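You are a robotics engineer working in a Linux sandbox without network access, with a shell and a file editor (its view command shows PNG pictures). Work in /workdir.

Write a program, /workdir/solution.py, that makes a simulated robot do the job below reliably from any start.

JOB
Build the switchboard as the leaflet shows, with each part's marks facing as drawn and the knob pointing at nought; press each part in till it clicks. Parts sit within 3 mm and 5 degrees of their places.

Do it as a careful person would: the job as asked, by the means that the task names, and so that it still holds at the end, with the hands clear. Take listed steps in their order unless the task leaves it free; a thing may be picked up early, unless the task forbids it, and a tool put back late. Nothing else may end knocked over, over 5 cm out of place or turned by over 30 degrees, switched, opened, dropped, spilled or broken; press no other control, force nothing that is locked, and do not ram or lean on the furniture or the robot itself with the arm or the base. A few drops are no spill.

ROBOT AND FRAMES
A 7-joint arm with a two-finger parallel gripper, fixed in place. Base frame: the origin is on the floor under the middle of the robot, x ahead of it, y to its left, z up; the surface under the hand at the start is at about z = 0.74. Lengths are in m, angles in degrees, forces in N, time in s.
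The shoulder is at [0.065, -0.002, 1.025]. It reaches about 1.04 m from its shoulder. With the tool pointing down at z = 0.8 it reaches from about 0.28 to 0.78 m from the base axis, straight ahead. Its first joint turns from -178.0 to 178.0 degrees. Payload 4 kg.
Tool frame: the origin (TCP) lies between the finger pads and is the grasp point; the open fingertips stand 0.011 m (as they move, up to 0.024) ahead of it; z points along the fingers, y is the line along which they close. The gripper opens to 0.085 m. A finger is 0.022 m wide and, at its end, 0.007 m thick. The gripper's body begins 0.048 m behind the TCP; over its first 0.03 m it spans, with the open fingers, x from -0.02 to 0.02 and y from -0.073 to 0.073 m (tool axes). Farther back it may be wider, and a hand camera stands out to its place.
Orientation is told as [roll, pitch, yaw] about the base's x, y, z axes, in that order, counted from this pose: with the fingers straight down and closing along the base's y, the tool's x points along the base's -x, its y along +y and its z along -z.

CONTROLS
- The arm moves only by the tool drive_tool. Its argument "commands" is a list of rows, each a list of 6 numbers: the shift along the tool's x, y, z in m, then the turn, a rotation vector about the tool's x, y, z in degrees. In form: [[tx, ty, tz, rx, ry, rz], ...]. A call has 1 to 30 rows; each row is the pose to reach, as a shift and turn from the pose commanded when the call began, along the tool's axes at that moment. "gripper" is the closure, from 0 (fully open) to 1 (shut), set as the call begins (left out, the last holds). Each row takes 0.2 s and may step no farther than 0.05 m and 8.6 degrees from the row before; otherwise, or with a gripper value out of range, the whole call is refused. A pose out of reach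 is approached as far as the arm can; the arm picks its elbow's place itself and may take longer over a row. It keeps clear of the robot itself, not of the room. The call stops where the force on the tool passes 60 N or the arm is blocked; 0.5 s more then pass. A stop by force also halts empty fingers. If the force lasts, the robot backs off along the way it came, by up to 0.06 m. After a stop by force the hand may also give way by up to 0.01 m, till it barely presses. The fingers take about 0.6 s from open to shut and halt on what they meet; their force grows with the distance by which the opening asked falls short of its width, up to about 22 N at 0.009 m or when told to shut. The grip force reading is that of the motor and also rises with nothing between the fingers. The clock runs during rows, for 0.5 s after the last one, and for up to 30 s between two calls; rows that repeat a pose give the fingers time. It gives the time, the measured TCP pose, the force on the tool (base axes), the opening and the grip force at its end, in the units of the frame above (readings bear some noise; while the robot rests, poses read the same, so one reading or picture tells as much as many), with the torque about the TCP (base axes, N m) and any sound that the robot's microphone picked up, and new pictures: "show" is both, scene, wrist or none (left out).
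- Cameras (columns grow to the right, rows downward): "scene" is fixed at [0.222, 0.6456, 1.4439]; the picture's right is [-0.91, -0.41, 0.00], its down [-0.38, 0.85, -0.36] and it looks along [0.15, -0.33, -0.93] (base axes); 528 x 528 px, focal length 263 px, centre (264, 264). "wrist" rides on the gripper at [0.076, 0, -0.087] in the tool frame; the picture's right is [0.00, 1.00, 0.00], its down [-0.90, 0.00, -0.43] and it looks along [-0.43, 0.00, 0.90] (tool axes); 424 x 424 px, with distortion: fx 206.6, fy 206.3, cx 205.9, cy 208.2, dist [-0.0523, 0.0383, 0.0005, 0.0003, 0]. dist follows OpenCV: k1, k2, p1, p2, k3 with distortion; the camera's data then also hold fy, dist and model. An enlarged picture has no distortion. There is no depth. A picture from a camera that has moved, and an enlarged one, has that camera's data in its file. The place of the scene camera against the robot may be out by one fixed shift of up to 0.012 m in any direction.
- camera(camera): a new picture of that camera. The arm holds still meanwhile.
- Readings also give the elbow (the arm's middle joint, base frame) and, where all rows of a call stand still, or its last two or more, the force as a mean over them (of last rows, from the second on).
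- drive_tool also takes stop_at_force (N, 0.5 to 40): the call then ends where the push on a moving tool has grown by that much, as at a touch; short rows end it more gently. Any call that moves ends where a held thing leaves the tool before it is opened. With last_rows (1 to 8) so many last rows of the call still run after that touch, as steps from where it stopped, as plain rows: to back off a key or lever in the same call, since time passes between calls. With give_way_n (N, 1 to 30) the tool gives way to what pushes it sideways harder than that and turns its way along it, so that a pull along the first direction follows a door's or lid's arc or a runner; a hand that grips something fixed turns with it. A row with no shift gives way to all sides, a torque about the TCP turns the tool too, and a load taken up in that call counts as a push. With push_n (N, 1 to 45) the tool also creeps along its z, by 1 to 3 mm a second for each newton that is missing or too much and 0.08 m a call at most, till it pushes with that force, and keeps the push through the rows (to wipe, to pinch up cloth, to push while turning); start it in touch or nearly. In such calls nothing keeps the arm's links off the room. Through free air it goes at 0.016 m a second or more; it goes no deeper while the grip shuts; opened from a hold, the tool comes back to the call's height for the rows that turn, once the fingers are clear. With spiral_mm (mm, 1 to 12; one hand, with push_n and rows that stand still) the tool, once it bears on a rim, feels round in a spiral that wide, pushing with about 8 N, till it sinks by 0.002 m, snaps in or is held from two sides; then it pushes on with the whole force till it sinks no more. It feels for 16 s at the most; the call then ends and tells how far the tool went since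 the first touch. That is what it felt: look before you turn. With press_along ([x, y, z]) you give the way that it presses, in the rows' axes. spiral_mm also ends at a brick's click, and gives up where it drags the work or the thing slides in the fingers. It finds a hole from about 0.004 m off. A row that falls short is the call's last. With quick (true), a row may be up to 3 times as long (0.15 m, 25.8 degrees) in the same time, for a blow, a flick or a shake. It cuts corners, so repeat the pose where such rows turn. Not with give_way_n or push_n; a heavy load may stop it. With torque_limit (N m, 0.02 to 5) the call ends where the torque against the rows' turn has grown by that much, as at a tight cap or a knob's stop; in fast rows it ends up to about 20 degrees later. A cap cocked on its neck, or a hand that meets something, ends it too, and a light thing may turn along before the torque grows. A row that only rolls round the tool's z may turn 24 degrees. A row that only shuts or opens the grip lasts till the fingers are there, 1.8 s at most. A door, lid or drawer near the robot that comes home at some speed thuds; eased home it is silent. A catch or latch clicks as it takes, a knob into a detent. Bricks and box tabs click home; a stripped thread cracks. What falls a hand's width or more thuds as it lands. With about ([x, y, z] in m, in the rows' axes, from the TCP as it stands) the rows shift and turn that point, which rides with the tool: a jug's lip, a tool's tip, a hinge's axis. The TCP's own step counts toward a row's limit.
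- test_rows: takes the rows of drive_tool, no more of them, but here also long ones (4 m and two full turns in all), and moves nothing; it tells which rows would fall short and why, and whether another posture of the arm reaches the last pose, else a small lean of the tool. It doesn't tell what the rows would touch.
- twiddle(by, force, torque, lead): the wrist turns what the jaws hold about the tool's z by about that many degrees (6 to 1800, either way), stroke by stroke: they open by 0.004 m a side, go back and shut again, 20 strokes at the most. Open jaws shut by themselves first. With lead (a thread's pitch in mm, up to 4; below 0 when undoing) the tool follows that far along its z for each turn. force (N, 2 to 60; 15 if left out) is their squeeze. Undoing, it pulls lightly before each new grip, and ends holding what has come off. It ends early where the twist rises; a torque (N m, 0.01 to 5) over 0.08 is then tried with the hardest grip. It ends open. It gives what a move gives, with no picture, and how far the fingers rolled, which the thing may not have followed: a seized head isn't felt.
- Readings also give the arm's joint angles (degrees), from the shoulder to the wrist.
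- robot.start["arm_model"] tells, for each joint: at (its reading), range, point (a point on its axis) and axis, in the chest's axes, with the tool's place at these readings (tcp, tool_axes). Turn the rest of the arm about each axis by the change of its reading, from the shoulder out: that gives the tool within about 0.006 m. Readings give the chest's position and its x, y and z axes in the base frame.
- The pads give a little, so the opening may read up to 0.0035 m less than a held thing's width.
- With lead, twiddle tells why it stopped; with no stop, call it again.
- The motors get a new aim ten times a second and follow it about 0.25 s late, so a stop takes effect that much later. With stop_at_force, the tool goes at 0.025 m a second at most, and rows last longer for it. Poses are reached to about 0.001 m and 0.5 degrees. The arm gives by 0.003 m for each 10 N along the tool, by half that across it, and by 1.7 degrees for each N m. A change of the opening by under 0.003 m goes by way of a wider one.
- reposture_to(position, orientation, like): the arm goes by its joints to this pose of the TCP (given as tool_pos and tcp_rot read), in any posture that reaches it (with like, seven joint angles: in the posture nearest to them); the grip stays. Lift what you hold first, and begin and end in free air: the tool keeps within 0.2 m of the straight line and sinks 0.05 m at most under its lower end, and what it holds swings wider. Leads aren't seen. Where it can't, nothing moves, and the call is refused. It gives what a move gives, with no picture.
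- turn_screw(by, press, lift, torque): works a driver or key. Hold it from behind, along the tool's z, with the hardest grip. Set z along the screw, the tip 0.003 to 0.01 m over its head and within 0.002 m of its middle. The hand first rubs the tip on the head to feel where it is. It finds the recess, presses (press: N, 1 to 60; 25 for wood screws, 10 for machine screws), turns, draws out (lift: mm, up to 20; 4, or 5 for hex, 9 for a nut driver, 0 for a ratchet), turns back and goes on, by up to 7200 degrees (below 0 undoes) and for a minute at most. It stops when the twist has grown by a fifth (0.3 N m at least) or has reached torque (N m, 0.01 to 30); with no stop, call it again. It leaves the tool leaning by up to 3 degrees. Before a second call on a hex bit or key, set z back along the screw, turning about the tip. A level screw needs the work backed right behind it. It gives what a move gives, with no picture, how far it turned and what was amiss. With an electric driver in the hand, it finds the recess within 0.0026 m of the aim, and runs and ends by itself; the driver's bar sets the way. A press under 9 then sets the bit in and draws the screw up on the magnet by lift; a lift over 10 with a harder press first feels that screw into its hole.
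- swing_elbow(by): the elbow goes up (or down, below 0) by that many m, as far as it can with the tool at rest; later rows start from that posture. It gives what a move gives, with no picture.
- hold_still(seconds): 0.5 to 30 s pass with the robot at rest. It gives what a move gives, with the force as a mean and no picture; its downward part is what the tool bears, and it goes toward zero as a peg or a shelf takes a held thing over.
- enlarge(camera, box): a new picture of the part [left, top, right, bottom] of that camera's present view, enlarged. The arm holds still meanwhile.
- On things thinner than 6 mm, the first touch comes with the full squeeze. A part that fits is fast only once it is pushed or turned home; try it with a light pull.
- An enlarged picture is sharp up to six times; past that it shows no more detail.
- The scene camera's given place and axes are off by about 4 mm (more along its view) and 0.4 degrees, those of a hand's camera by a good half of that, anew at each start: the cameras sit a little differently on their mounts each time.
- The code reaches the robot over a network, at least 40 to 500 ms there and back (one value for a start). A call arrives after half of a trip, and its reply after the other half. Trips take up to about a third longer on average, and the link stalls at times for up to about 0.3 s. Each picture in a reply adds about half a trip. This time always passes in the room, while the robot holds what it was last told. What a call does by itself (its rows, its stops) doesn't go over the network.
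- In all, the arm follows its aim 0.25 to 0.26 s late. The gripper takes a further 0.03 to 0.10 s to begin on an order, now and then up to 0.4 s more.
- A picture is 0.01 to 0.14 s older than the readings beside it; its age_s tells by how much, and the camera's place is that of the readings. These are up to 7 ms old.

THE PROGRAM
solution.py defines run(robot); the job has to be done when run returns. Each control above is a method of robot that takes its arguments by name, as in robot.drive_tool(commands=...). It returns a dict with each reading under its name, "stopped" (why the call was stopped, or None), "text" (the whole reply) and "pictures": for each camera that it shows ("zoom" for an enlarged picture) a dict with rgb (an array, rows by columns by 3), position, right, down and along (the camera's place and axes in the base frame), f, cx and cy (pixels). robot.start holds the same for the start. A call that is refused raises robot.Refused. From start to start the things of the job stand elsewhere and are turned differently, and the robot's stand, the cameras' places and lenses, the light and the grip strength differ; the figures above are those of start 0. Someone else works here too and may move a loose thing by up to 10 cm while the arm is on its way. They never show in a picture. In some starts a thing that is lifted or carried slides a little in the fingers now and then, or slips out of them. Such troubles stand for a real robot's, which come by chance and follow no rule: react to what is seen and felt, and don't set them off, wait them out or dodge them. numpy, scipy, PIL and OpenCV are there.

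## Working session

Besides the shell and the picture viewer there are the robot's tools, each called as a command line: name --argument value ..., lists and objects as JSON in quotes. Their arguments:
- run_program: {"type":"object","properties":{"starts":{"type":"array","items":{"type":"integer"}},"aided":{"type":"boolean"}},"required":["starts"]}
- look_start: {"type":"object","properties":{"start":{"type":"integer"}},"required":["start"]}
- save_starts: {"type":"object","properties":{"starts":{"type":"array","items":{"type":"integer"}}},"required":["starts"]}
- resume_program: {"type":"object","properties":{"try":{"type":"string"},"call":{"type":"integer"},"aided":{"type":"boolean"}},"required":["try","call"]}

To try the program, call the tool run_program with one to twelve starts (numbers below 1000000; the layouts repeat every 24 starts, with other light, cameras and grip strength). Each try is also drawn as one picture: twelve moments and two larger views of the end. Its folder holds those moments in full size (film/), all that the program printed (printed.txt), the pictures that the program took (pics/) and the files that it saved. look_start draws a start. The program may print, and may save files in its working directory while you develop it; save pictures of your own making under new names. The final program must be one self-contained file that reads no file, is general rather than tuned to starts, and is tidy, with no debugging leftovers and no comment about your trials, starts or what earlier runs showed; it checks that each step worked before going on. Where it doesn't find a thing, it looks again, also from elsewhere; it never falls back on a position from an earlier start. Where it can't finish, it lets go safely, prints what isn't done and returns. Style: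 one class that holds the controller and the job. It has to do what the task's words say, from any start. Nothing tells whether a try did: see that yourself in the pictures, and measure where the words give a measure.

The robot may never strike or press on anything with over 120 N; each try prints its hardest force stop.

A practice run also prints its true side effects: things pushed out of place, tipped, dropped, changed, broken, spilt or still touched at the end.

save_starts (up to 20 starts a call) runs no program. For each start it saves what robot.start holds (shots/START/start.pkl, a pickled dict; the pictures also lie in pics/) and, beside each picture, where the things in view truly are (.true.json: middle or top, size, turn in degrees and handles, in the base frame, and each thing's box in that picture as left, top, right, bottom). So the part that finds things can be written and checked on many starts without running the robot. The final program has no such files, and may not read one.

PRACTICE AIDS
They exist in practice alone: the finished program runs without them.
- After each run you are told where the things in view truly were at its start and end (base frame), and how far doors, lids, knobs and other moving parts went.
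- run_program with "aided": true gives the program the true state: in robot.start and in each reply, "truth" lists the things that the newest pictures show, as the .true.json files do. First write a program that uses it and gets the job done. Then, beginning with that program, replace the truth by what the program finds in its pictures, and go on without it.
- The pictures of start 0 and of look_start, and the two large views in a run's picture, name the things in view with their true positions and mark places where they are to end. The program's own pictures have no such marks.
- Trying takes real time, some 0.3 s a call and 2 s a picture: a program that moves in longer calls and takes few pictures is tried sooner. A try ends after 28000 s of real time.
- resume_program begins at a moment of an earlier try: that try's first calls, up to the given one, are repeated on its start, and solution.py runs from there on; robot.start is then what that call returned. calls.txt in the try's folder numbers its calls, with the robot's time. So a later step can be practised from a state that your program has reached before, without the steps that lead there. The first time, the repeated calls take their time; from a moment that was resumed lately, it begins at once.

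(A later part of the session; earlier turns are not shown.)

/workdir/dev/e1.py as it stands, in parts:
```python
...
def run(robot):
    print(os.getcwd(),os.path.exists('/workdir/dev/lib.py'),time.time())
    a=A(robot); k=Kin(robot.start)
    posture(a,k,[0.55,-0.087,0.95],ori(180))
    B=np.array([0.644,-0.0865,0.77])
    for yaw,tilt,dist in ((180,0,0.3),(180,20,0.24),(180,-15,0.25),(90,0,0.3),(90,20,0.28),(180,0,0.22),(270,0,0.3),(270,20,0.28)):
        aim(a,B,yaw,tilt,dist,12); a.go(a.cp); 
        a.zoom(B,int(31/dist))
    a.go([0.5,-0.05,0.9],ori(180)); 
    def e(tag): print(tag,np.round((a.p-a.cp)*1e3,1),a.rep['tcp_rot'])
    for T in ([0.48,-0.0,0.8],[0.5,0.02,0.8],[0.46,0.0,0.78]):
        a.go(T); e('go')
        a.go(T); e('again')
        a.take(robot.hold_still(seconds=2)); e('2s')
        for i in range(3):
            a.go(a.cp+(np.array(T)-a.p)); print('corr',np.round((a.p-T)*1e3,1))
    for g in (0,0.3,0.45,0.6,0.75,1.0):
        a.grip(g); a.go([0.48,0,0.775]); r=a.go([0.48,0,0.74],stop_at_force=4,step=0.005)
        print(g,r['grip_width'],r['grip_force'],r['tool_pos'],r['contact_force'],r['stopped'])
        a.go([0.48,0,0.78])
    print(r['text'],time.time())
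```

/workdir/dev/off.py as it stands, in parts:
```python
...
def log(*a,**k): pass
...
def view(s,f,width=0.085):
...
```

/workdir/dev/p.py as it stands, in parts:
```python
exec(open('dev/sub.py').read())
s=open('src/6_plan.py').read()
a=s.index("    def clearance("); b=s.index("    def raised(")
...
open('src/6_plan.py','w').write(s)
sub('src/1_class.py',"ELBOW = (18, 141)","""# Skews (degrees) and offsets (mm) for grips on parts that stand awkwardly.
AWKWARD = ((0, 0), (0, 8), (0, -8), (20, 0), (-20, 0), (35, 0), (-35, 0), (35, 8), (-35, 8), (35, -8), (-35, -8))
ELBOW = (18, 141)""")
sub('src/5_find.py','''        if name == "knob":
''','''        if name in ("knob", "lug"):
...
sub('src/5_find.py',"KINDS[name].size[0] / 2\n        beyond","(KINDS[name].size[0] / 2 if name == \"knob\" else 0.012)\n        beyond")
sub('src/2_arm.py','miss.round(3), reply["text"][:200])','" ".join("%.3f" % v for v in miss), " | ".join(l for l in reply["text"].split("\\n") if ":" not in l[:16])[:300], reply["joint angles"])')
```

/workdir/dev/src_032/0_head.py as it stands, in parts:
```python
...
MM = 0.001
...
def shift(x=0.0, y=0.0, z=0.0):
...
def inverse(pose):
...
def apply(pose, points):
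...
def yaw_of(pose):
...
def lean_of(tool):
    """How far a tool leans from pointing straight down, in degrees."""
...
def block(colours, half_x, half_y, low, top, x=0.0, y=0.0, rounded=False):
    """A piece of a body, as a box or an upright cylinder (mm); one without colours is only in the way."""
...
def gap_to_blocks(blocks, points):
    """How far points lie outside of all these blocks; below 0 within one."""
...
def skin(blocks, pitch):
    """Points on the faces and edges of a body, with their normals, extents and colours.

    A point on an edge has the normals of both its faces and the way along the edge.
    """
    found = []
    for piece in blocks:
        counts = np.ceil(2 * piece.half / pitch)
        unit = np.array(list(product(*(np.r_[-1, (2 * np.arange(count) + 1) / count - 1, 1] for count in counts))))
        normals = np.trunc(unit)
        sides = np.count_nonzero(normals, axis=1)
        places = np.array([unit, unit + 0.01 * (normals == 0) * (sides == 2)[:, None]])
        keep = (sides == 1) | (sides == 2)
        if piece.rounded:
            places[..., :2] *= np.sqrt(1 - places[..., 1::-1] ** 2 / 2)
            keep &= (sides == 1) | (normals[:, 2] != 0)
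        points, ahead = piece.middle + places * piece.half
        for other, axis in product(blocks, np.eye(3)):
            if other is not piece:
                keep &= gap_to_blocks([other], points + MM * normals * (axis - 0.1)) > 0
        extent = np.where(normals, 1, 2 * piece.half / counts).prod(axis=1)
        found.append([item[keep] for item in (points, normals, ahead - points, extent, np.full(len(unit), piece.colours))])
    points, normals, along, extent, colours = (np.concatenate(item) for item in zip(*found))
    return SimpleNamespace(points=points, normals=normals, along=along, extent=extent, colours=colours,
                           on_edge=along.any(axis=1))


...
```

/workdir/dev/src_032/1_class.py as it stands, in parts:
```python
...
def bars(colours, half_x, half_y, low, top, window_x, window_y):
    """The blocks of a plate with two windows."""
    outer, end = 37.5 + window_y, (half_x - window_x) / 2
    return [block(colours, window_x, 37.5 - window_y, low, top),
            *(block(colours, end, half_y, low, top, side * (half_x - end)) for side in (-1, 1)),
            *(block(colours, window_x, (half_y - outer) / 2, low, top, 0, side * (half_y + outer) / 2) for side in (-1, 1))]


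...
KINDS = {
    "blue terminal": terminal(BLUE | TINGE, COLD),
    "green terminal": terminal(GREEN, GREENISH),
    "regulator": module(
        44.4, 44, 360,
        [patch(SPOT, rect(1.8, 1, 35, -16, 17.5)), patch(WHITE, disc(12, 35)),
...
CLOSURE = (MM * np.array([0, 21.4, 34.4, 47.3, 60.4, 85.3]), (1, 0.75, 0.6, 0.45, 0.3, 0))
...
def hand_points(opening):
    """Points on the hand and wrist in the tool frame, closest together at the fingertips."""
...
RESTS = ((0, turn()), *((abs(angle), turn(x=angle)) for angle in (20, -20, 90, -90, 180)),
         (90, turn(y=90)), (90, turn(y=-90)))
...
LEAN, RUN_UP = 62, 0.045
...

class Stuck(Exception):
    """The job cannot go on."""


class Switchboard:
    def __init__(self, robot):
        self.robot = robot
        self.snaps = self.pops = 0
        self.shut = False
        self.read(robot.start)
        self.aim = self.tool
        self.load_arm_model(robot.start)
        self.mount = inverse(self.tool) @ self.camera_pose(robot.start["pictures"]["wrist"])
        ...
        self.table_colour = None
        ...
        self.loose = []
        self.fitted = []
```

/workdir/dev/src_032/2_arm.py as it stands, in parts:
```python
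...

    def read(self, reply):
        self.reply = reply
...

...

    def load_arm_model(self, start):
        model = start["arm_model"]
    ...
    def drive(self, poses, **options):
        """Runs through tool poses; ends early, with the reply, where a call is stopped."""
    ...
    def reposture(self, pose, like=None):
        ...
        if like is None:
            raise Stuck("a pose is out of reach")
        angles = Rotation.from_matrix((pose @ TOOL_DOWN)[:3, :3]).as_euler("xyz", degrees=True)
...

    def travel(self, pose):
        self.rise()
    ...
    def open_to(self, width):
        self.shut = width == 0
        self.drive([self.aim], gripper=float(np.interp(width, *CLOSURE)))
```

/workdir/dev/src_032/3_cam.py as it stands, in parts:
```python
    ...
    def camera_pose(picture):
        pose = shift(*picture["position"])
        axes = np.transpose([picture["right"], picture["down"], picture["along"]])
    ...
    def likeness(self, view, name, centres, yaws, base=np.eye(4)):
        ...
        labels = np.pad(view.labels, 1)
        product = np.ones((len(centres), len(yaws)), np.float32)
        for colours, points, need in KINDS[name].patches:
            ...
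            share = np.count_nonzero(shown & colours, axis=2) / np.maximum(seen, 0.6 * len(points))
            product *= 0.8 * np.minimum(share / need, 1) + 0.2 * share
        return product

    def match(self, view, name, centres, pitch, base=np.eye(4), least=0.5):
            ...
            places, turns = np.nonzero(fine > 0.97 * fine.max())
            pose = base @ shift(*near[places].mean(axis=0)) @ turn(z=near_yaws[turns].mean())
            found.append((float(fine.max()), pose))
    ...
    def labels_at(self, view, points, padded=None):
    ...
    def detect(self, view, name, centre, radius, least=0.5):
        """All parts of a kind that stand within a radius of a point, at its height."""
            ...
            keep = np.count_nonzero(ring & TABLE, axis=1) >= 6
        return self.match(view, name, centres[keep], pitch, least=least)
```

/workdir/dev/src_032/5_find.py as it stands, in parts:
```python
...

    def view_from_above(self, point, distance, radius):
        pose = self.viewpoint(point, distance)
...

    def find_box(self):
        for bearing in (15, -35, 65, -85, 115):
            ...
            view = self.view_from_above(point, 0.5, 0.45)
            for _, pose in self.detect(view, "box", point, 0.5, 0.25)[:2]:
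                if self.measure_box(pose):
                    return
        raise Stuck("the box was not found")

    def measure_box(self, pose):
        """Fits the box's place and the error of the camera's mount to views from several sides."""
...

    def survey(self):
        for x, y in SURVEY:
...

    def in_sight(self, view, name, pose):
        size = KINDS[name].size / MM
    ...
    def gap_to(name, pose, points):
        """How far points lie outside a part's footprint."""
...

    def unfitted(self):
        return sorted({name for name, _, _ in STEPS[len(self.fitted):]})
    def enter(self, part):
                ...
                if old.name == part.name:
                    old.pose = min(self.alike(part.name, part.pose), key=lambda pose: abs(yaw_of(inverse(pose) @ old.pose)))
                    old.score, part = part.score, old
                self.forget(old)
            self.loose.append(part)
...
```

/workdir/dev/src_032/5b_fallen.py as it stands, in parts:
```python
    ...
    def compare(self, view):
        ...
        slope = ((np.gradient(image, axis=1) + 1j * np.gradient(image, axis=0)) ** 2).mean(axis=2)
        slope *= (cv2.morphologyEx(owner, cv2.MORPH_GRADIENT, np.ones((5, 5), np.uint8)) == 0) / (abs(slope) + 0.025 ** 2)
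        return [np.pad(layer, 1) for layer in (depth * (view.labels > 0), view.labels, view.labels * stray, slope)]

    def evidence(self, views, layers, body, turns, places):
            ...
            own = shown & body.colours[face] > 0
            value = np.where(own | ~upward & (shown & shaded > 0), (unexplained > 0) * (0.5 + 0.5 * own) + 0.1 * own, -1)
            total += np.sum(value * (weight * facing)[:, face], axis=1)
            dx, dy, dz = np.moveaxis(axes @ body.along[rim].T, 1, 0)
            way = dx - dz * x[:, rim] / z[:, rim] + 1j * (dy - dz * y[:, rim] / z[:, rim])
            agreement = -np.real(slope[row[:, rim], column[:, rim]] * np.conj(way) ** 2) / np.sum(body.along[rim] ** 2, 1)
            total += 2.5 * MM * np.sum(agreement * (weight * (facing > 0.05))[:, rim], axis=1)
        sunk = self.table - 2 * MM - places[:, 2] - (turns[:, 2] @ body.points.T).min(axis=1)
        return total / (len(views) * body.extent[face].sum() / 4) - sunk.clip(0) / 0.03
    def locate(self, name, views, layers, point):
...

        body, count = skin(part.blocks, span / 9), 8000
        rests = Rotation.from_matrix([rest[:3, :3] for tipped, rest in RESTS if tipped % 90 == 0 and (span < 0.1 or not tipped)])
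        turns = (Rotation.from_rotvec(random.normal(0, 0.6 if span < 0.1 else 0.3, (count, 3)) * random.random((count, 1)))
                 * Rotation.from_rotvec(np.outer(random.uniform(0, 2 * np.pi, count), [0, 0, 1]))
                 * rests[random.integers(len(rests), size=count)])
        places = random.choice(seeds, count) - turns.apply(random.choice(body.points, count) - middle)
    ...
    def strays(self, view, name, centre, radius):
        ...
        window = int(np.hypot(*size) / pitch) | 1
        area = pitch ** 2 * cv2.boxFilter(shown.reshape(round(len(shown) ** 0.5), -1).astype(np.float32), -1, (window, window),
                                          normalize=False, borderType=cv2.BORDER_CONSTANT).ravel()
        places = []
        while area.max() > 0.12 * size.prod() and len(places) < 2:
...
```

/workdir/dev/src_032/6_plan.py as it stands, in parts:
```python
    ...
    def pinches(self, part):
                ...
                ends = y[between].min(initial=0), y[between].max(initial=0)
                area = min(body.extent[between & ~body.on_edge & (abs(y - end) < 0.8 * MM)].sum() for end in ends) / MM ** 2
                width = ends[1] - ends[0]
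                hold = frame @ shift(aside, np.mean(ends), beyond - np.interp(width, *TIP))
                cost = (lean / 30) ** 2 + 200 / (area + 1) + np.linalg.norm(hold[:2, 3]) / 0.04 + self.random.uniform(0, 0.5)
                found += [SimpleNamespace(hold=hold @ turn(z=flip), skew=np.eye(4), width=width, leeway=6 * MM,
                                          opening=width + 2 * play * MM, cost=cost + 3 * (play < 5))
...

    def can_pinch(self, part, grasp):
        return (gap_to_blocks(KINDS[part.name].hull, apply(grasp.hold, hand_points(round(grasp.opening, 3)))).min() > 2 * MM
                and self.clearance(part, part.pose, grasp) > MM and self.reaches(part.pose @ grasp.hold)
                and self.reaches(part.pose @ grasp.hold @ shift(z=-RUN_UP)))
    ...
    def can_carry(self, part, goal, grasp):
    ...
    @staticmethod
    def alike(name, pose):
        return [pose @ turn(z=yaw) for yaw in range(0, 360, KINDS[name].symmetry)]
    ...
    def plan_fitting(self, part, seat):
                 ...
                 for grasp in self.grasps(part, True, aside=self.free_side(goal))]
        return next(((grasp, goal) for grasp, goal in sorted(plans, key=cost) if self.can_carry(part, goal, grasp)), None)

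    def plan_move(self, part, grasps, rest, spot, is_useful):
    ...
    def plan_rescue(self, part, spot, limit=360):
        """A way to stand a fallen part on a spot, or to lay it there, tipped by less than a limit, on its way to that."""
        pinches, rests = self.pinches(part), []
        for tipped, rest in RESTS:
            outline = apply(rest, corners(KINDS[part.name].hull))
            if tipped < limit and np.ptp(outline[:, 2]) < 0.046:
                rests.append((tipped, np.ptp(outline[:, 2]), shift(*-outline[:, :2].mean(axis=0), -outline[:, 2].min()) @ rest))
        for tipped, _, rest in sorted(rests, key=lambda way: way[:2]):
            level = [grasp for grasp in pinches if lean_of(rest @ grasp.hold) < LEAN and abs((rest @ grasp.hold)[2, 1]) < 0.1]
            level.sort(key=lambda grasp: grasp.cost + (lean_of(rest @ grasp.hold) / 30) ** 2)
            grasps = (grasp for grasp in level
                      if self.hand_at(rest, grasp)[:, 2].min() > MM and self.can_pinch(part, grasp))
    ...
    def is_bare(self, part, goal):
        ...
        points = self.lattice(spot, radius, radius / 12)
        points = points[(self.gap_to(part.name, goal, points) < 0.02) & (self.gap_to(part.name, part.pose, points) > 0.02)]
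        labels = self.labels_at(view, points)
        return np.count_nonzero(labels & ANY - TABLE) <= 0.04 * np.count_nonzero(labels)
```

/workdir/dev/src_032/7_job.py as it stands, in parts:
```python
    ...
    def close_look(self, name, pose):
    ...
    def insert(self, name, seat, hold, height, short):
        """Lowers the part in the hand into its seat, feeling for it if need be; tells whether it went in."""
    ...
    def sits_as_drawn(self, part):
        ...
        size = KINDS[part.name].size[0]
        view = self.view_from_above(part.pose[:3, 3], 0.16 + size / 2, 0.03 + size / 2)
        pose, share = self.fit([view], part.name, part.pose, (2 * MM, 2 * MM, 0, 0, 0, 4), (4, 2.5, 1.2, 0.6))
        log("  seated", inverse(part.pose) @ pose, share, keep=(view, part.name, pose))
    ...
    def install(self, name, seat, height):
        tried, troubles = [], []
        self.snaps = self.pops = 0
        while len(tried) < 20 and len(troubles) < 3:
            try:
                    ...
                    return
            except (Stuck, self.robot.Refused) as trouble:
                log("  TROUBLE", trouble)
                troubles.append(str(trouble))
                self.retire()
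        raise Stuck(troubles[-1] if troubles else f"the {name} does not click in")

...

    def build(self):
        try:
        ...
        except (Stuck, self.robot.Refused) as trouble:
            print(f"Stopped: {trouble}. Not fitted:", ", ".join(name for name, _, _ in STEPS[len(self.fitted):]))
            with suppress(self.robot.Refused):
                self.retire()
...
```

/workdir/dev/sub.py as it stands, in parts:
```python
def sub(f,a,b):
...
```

```bash
cd /workdir; cat > dev/tidy1.py <<'EOF'
import sys; sys.path.insert(0,'/workdir/dev')
from sub import sub
sub('src/0_head.py','''        found.append([item[keep] for item in (points, normals, ahead - points, extent, np.full(len(unit), piece.colours))])
''','''        colours = np.full(len(unit), piece.colours)
        found.append([item[keep] for item in (points, normals, ahead - points, extent, colours)])
''')
sub('src/1_class.py','''    outer, end = 37.5 + window_y, (half_x - window_x) / 2
''','''    end, rail = (half_x - window_x) / 2, (half_y - 37.5 - window_y) / 2
''')
sub('src/1_class.py','''            *(block(colours, window_x, (half_y - outer) / 2, low, top, 0, side * (half_y + outer) / 2) for side in (-1, 1))]
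''','''            *(block(colours, window_x, rail, low, top, 0, side * (half_y - rail)) for side in (-1, 1))]
''')
sub('src/1_class.py','''class Stuck(Exception):
    """The job cannot go on."""


class Switchboard:
    def __init__(self, robot):
        self.robot = robot
''','''class Switchboard:
    """Drives the arm, reads its pictures and does the job."""

    def __init__(self, robot):
        self.robot = robot
        self.troubles = (RuntimeError, ValueError, robot.Refused)
''')
sub('src/1_class.py','''        self.fitted = []
''','''        self.fitted = []

''')
sub('src/2_arm.py','raise Stuck(','raise RuntimeError(')
sub('src/2_arm.py','''        self.drive([self.aim], gripper=float(np.interp(width, *CLOSURE)))
''','''        self.drive([self.aim], gripper=float(np.interp(width, *CLOSURE)))

''')
sub('src/3_cam.py','''        product = np.ones((len(centres), len(yaws)), np.float32)''','''        scores = np.ones((len(centres), len(yaws)), np.float32)''')
sub('src/3_cam.py','''            product *= 0.8''','''            scores *= 0.8''')
sub('src/3_cam.py','''        return product
''','''        return scores
''')
sub('src/5_find.py','raise Stuck(','raise RuntimeError(')
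sub('src/5_find.py','''            for _, pose in self.detect(view, "box", point, 0.5, 0.25)[:2]:
                if self.measure_box(pose):
                    return
''','''            hits = self.detect(view, "box", point, 0.5, 0.25) if view else []
            if any(self.measure_box(pose) for _, pose in hits[:2]):
                return
''')
sub('src/5_find.py','''                    old.pose = min(self.alike(part.name, part.pose), key=lambda pose: abs(yaw_of(inverse(pose) @ old.pose)))
''','''                    old.pose = min(self.alike(part.name, part.pose),
                                   key=lambda pose: abs(yaw_of(inverse(pose) @ old.pose)))
''')
sub('src/5b_fallen.py','''        slope *= (cv2.morphologyEx(owner, cv2.MORPH_GRADIENT, np.ones((5, 5), np.uint8)) == 0) / (abs(slope) + 0.025 ** 2)
''','''        known_edge = cv2.morphologyEx(owner, cv2.MORPH_GRADIENT, np.ones((5, 5), np.uint8)) > 0
        slope *= ~known_edge / (abs(slope) + 0.025 ** 2)
''')
sub('src/5b_fallen.py','''            value = np.where(own | ~upward & (shown & shaded > 0), (unexplained > 0) * (0.5 + 0.5 * own) + 0.1 * own, -1)
''','''            plausible = own | ~upward & (shown & shaded > 0)
            value = np.where(plausible, (unexplained > 0) * (0.5 + 0.5 * own) + 0.1 * own, -1)
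''')
sub('src/5b_fallen.py','''            agreement = -np.real(slope[row[:, rim], column[:, rim]] * np.conj(way) ** 2) / np.sum(body.along[rim] ** 2, 1)
''','''            agreement = -np.real(slope[row[:, rim], column[:, rim]] * np.conj(way) ** 2)
            agreement /= np.sum(body.along[rim] ** 2, axis=1)
''')
sub('src/5b_fallen.py','''        body, count = skin(part.blocks, span / 9), 8000
        rests = Rotation.from_matrix([rest[:3, :3] for tipped, rest in RESTS if tipped % 90 == 0 and (span < 0.1 or not tipped)])
        turns = (Rotation.from_rotvec(random.normal(0, 0.6 if span < 0.1 else 0.3, (count, 3)) * random.random((count, 1)))
''','''        body, count = skin(part.blocks, span / 9), 8000
        tips, wobble = ((0, 90, 180), 0.6) if span < 0.1 else ((0,), 0.3)
        rests = Rotation.from_matrix([rest[:3, :3] for tipped, rest in RESTS if tipped in tips])
        turns = (Rotation.from_rotvec(random.normal(0, wobble, (count, 3)) * random.random((count, 1)))
''')
sub('src/5b_fallen.py','''        area = pitch ** 2 * cv2.boxFilter(shown.reshape(round(len(shown) ** 0.5), -1).astype(np.float32), -1, (window, window),
                                          normalize=False, borderType=cv2.BORDER_CONSTANT).ravel()
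''','''        grid = shown.reshape(round(len(shown) ** 0.5), -1).astype(np.float32)
        area = cv2.boxFilter(grid, -1, (window, window), normalize=False, borderType=cv2.BORDER_CONSTANT)
        area = pitch ** 2 * area.ravel()
''')
sub('src/6_plan.py','''                area = min(body.extent[between & ~body.on_edge & (abs(y - end) < 0.8 * MM)].sum() for end in ends) / MM ** 2
''','''                faces = between & ~body.on_edge
                area = min(body.extent[faces & (abs(y - end) < 0.8 * MM)].sum() for end in ends) / MM ** 2
''')
sub('src/6_plan.py','''                cost = (lean / 30) ** 2 + 200 / (area + 1) + np.linalg.norm(hold[:2, 3]) / 0.04 + self.random.uniform(0, 0.5)
''','''                cost = ((lean / 30) ** 2 + 200 / (area + 1) + np.linalg.norm(hold[:2, 3]) / 0.04
                        + self.random.uniform(0, 0.5))
''')
sub('src/6_plan.py','''        return (gap_to_blocks(KINDS[part.name].hull, apply(grasp.hold, hand_points(round(grasp.opening, 3)))).min() > 2 * MM
''','''        open_hand = apply(grasp.hold, hand_points(round(grasp.opening, 3)))
        return (gap_to_blocks(KINDS[part.name].hull, open_hand).min() > 2 * MM
''')
sub('src/6_plan.py','''        return next(((grasp, goal) for grasp, goal in sorted(plans, key=cost) if self.can_carry(part, goal, grasp)), None)
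''','''        plans.sort(key=cost)
        return next(((grasp, goal) for grasp, goal in plans if self.can_carry(part, goal, grasp)), None)
''')
sub('src/6_plan.py','''        """A way to stand a fallen part on a spot, or to lay it there, tipped by less than a limit, on its way to that."""
''','''        """A way to stand a fallen part on a spot, or first to lay it there tipped by less than a limit."""
''')
sub('src/6_plan.py','''            if tipped < limit and np.ptp(outline[:, 2]) < 0.046:
                rests.append((tipped, np.ptp(outline[:, 2]), shift(*-outline[:, :2].mean(axis=0), -outline[:, 2].min()) @ rest))
''','''            height = np.ptp(outline[:, 2])
            if tipped < limit and height < 0.046:
                rests.append((tipped, height, shift(*-outline[:, :2].mean(axis=0), -outline[:, 2].min()) @ rest))
''')
sub('src/6_plan.py','''            level = [grasp for grasp in pinches if lean_of(rest @ grasp.hold) < LEAN and abs((rest @ grasp.hold)[2, 1]) < 0.1]
''','''            level = [grasp for grasp in pinches
                     if lean_of(rest @ grasp.hold) < LEAN and abs((rest @ grasp.hold)[2, 1]) < 0.1]
''')
sub('src/6_plan.py','''        points = points[(self.gap_to(part.name, goal, points) < 0.02) & (self.gap_to(part.name, part.pose, points) > 0.02)]
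        labels = self.labels_at(view, points)
''','''        at_goal, at_part = (self.gap_to(part.name, pose, points) < 0.02 for pose in (goal, part.pose))
        labels = self.labels_at(view, points[at_goal & ~at_part])
''')
sub('src/7_job.py','raise Stuck(','raise RuntimeError(')
sub('src/7_job.py','except (Stuck, self.robot.Refused) as trouble:','except self.troubles as trouble:')
sub('src/7_job.py','with suppress(self.robot.Refused):','with suppress(*self.troubles):')
sub('src/7_job.py','''        tried, troubles = [], []
        self.snaps = self.pops = 0
        while len(tried) < 20 and len(troubles) < 3:''','''        """Does one step of the leaflet, trying again where something goes wrong."""
        tried, setbacks = [], []
        self.snaps = self.pops = 0
        while len(tried) < 20 and len(setbacks) < 3:''')
sub('src/7_job.py','troubles.append(str(trouble))','setbacks.append(str(trouble))')
sub('src/7_job.py','troubles[-1] if troubles else','setbacks[-1] if setbacks else')
sub('src/7_job.py','''        view = self.view_from_above(part.pose[:3, 3], 0.16 + size / 2, 0.03 + size / 2)
''','''        view = (self.view_from_above(part.pose[:3, 3], 0.16 + size / 2, 0.03 + size / 2)
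                or self.close_look(part.name, part.pose))
''')
EOF
python3 dev/tidy1.py && sh dev/final.sh && awk 'length>120 {print FNR": "length}' solution.py
cat > dev/lint.py <<'EOF'
import ast,sys,re,collections
src=open('/workdir/solution.py').read(); t=ast.parse(src)
names=collections.Counter(n.id for n in ast.walk(t) if isinstance(n,ast.Name) and isinstance(n.ctx,ast.Load))
attrs=collections.Counter(n.attr for n in ast.walk(t) if isinstance(n,ast.Attribute) and isinstance(n.ctx,ast.Load))
for n in t.body:
    if isinstance(n,(ast.Import,ast.ImportFrom)):
        for a in n.names:
            if not names[(a.asname or a.name)]: print('unused import',a.name)
    if isinstance(n,ast.FunctionDef) and not names[n.name]: print('unused fn',n.name)
    if isinstance(n,ast.Assign):
        for x in ast.walk(n):
            if isinstance(x,ast.Name) and isinstance(x.ctx,ast.Store) and not names[x.id]: print('unused global',x.id)
    if isinstance(n,ast.ClassDef):
        for m in n.body:
            if isinstance(m,ast.FunctionDef):
                if not attrs[m.name]: print('unused method',m.name)
                if not ast.get_docstring(m): print('nodoc',m.name, m.end_lineno-m.lineno)
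for f in ast.walk(t):
    if isinstance(f,ast.FunctionDef):
        st={x.id for x in ast.walk(f) if isinstance(x,ast.Name) and isinstance(x.ctx,ast.Store)}|{a.arg for a in f.args.args}
        ld={x.id for x in ast.walk(f) if isinstance(x,ast.Name) and isinstance(x.ctx,ast.Load)}
        u=st-ld-{'_','self'}
        if u: print('unused local',f.name,u)
for n in ast.walk(t):
    if isinstance(n,ast.Attribute) and isinstance(n.ctx,ast.Store) and not attrs[n.attr]: print('unused attr',n.attr)
    if isinstance(n,ast.Call) and getattr(n.func,'id','')=='SimpleNamespace':
        for k in n.keywords:
            if not attrs[k.arg]: print('unused field',k.arg)
print(re.findall(r'\n\n\n\n|[ \t]+\n',src))
EOF
python3 dev/lint.py; grep -n "padded\|base=\|, base)" solution.py
```

```text
1571 solution.py
unused global _
unused global _
unused global _
unused method __init__
nodoc __init__ 15
nodoc read 6
nodoc load_arm_model 10
nodoc from_polar 2
nodoc move 1
nodoc rise 2
nodoc travel 5
nodoc open_to 2
nodoc camera_pose 4
nodoc project 2
nodoc lattice 3
nodoc labels_at 2
nodoc view_from_above 5
nodoc find_box 7
nodoc survey 5
nodoc in_sight 3
nodoc overlap 1
nodoc is_near 1
nodoc forget 1
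nodoc unfitted 1
nodoc known_things 1
nodoc reaches 1
nodoc can_pinch 4
nodoc can_carry 2
nodoc alike 1
nodoc close_look 2
nodoc build 10
[]
649:    def likeness(self, view, name, centres, yaws, base=np.eye(4)):
666:    def match(self, view, name, centres, pitch, base=np.eye(4), least=0.5):
674:        scores = np.vstack([self.likeness(view, name, centres[i:i + 400], yaws, base)
681:            fine = self.likeness(view, name, near, near_yaws, base)
693:    def labels_at(self, view, points, padded=None):
695:        return (np.pad(view.labels, 1) if padded is None else padded)[row.astype(int), column.astype(int)]
```

```bash
cd /workdir; cat > dev/tidy2.py <<'EOF'
import sys; sys.path.insert(0,'/workdir/dev')
from sub import sub
sub('src/1_class.py','self.troubles =','self.errors =')
sub('src/7_job.py','self.troubles','self.errors')
sub('src/7_job.py',' as trouble:',' as error:')
sub('src/7_job.py','log("  TROUBLE", trouble)','log("  TROUBLE", repr(error), __import__("traceback").format_exc()[-300:] if isinstance(error, ValueError) else "")')
sub('src/7_job.py','str(trouble)','str(error)')
sub('src/7_job.py','{trouble}','{error}')
sub('src/3_cam.py','''yaws, base=np.eye(4)):
        """How well the colours fit a part at each centre and yaw (in the base given), 0 to 1."""
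        camera = inverse(view.pose) @ base
''','''yaws):
        """How well the colours fit an upright part at each centre and yaw, 0 to 1."""
        camera = inverse(view.pose)
''')
sub('src/3_cam.py','pitch, base=np.eye(4), least=0.5):','pitch, least):')
sub('src/3_cam.py','''centres[i:i + 400], yaws, base)
                            for i in''','''centres[i:i + 400], yaws) for i in''')
sub('src/3_cam.py','near, near_yaws, base)','near, near_yaws)')
sub('src/3_cam.py','pose = base @ shift(','pose = shift(')
sub('src/3_cam.py','pitch, least=least)','pitch, least)')
sub('src/3_cam.py','''points, padded=None):
''','''points, layer=None):
        """The picture's labels, or the values of one of its padded layers, where these points show."""
''')
sub('src/3_cam.py','if padded is None else padded)','if layer is None else layer)')
def doc(f,sig,text):
    sub('src/'+f,sig+'\n',sig+'\n        """'+text+'"""\n')
doc('2_arm.py','def read(self, reply):','Takes in the readings of a reply.')
doc('2_arm.py','def load_arm_model(self, start):',"Puts the arm's joint axes and its tool into the base frame.")
doc('2_arm.py','def travel(self, pose):','Takes the empty hand to a pose, over all that is on the table.')
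doc('5_find.py','def view_from_above(self, point, distance, radius):','Goes over a point and takes a picture of it; None where that is out of reach.')
doc('5_find.py','def find_box(self):','Looks round the robot, one bearing after another, till the box is found and measured.')
doc('5_find.py','def survey(self):','Looks over the table and lists the loose parts.')
doc('5_find.py','def in_sight(self, view, name, pose):',"Whether enough of a part's outline is in a picture and clear of the fingers.")
doc('5_find.py','def unfitted(self):','The kinds of parts that the remaining steps call for.')
doc('6_plan.py','def can_pinch(self, part, grasp):','Whether the open hand gets round a part where it lies.')
doc('6_plan.py','def alike(name, pose):','The poses in which a part looks the same as in this one.')
doc('7_job.py','def build(self):','Does the whole job, or tells what is left of it.')
EOF
python3 dev/tidy2.py && sh dev/final.sh && awk 'length>120 {print FNR": "length}' solution.py; python3 dev/lint.py | grep -v nodoc; cat dev/e_audit.py; cat dev/t11.py | head -40
```

```text
1582 solution.py
unused global _
unused global _
unused global _
unused method __init__
[]


def run(robot):
    class Audited(Switchboard):
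        def audit(self,parts):
            global log
            keep=log; log=lambda *a,**k: None; bad=[]
            for p in parts:
                n=self.snaps; self.press_home(p)
                if self.snaps>n: bad.append(p.name)
            log=keep; log('  AUDIT unlatched:',bad)
        def install(self,name,seat,height):
            if name=='frame': self.audit(self.fitted)
            if name=='fuse carrier': self.audit(self.fitted[2:])
            super().install(name,seat,height)
            if name=='cover': self.audit(self.fitted[-3:])
    Audited(robot).build()
"""planner coverage: every step of saved states, with the part moved at random by up to 10 cm"""
exec(open('dev/off.py').read())
from multiprocessing import Pool
import time
def gap(s,a,b):
    return min(s.gap_to(p.name,p.pose,apply(q.pose,spread(rect(*KINDS[q.name].size[:2]/2/MM,0),40)[0] if q.name!='knob' else disc(15,0))).min() for p,q in ((a,b),(b,a)))
def job(a):
    d,seed=a; rng=np.random.default_rng(seed); s=load_state(d); out=[]; n=0
    s.loose=[p for p in s.loose if p.score>0.5 or 'term' in p.name]
    for name,place,h in STEPS:
        c=[p for p in s.loose if p.name==name]; seat=s.board@shift(*MM*np.array(place))
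        if c:
            p=max(c,key=lambda p:p.score); p0=p.pose
            for _ in range(200*(seed>0)):
                a=rng.uniform(0,7); p.pose=shift(*rng.uniform(.03,.1)*np.array([np.cos(a),np.sin(a)]))@p0@turn(z=rng.uniform(-20,20))
                loc=apply(inverse(s.board),p.pose[:3,3])
                if s.polar(p.pose@TOOL_DOWN)[1]<0.9 and -0.37<loc[1]<0.24 and all(gap(s,p,o)>0.005 for o in s.loose+[SimpleNamespace(name='box',pose=s.board)] if o is not p): break
                p.pose=p0
            t0=time.time(); pl=s.plan_fitting(p,seat); n+=1
            if pl is None:
                for sp in s.free_spots(p,0.03)[:3]:
                    pl=s.plan_staging(p,sp,seat)
                    if pl: break
            if pl is None or time.time()-t0>12: out.append('%s %d %s %s r%.2f tw%.0f %s near %s %.0fs'%(d[-2:],seed,'FAIL' if pl is None else 'slow',name,*s.polar(p.pose@TOOL_DOWN)[[1,3]],mm(inverse(s.board)@p.pose)[[0,1,5]].round(),[(o.name[:5],int(1e3*gap(s,p,o))) for o in s.loose+[SimpleNamespace(name='box',pose=s.board)] if o is not p and gap(s,p,o)<0.03],time.time()-t0))
            s.forget(p)
        s.fitted.append(SimpleNamespace(name=name,pose=seat))
    return n,out
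if __name__=='__main__':
    ds=[d[:-10] for d in sorted(glob.glob(sys.argv[1]+'/state.pkl'))]
    R=Pool(2).map(job,[(d,k) for d in ds for k in range(int(sys.argv[2]),int(sys.argv[3]))],1)
    print(sum(r[0] for r in R)); print('\n'.join(x for r in R for x in r[1]))
```

```bash
cd /workdir; df -h /workdir | tail -1
```

```text
/dev/vda        252G  7.0G   75G   9% /
```

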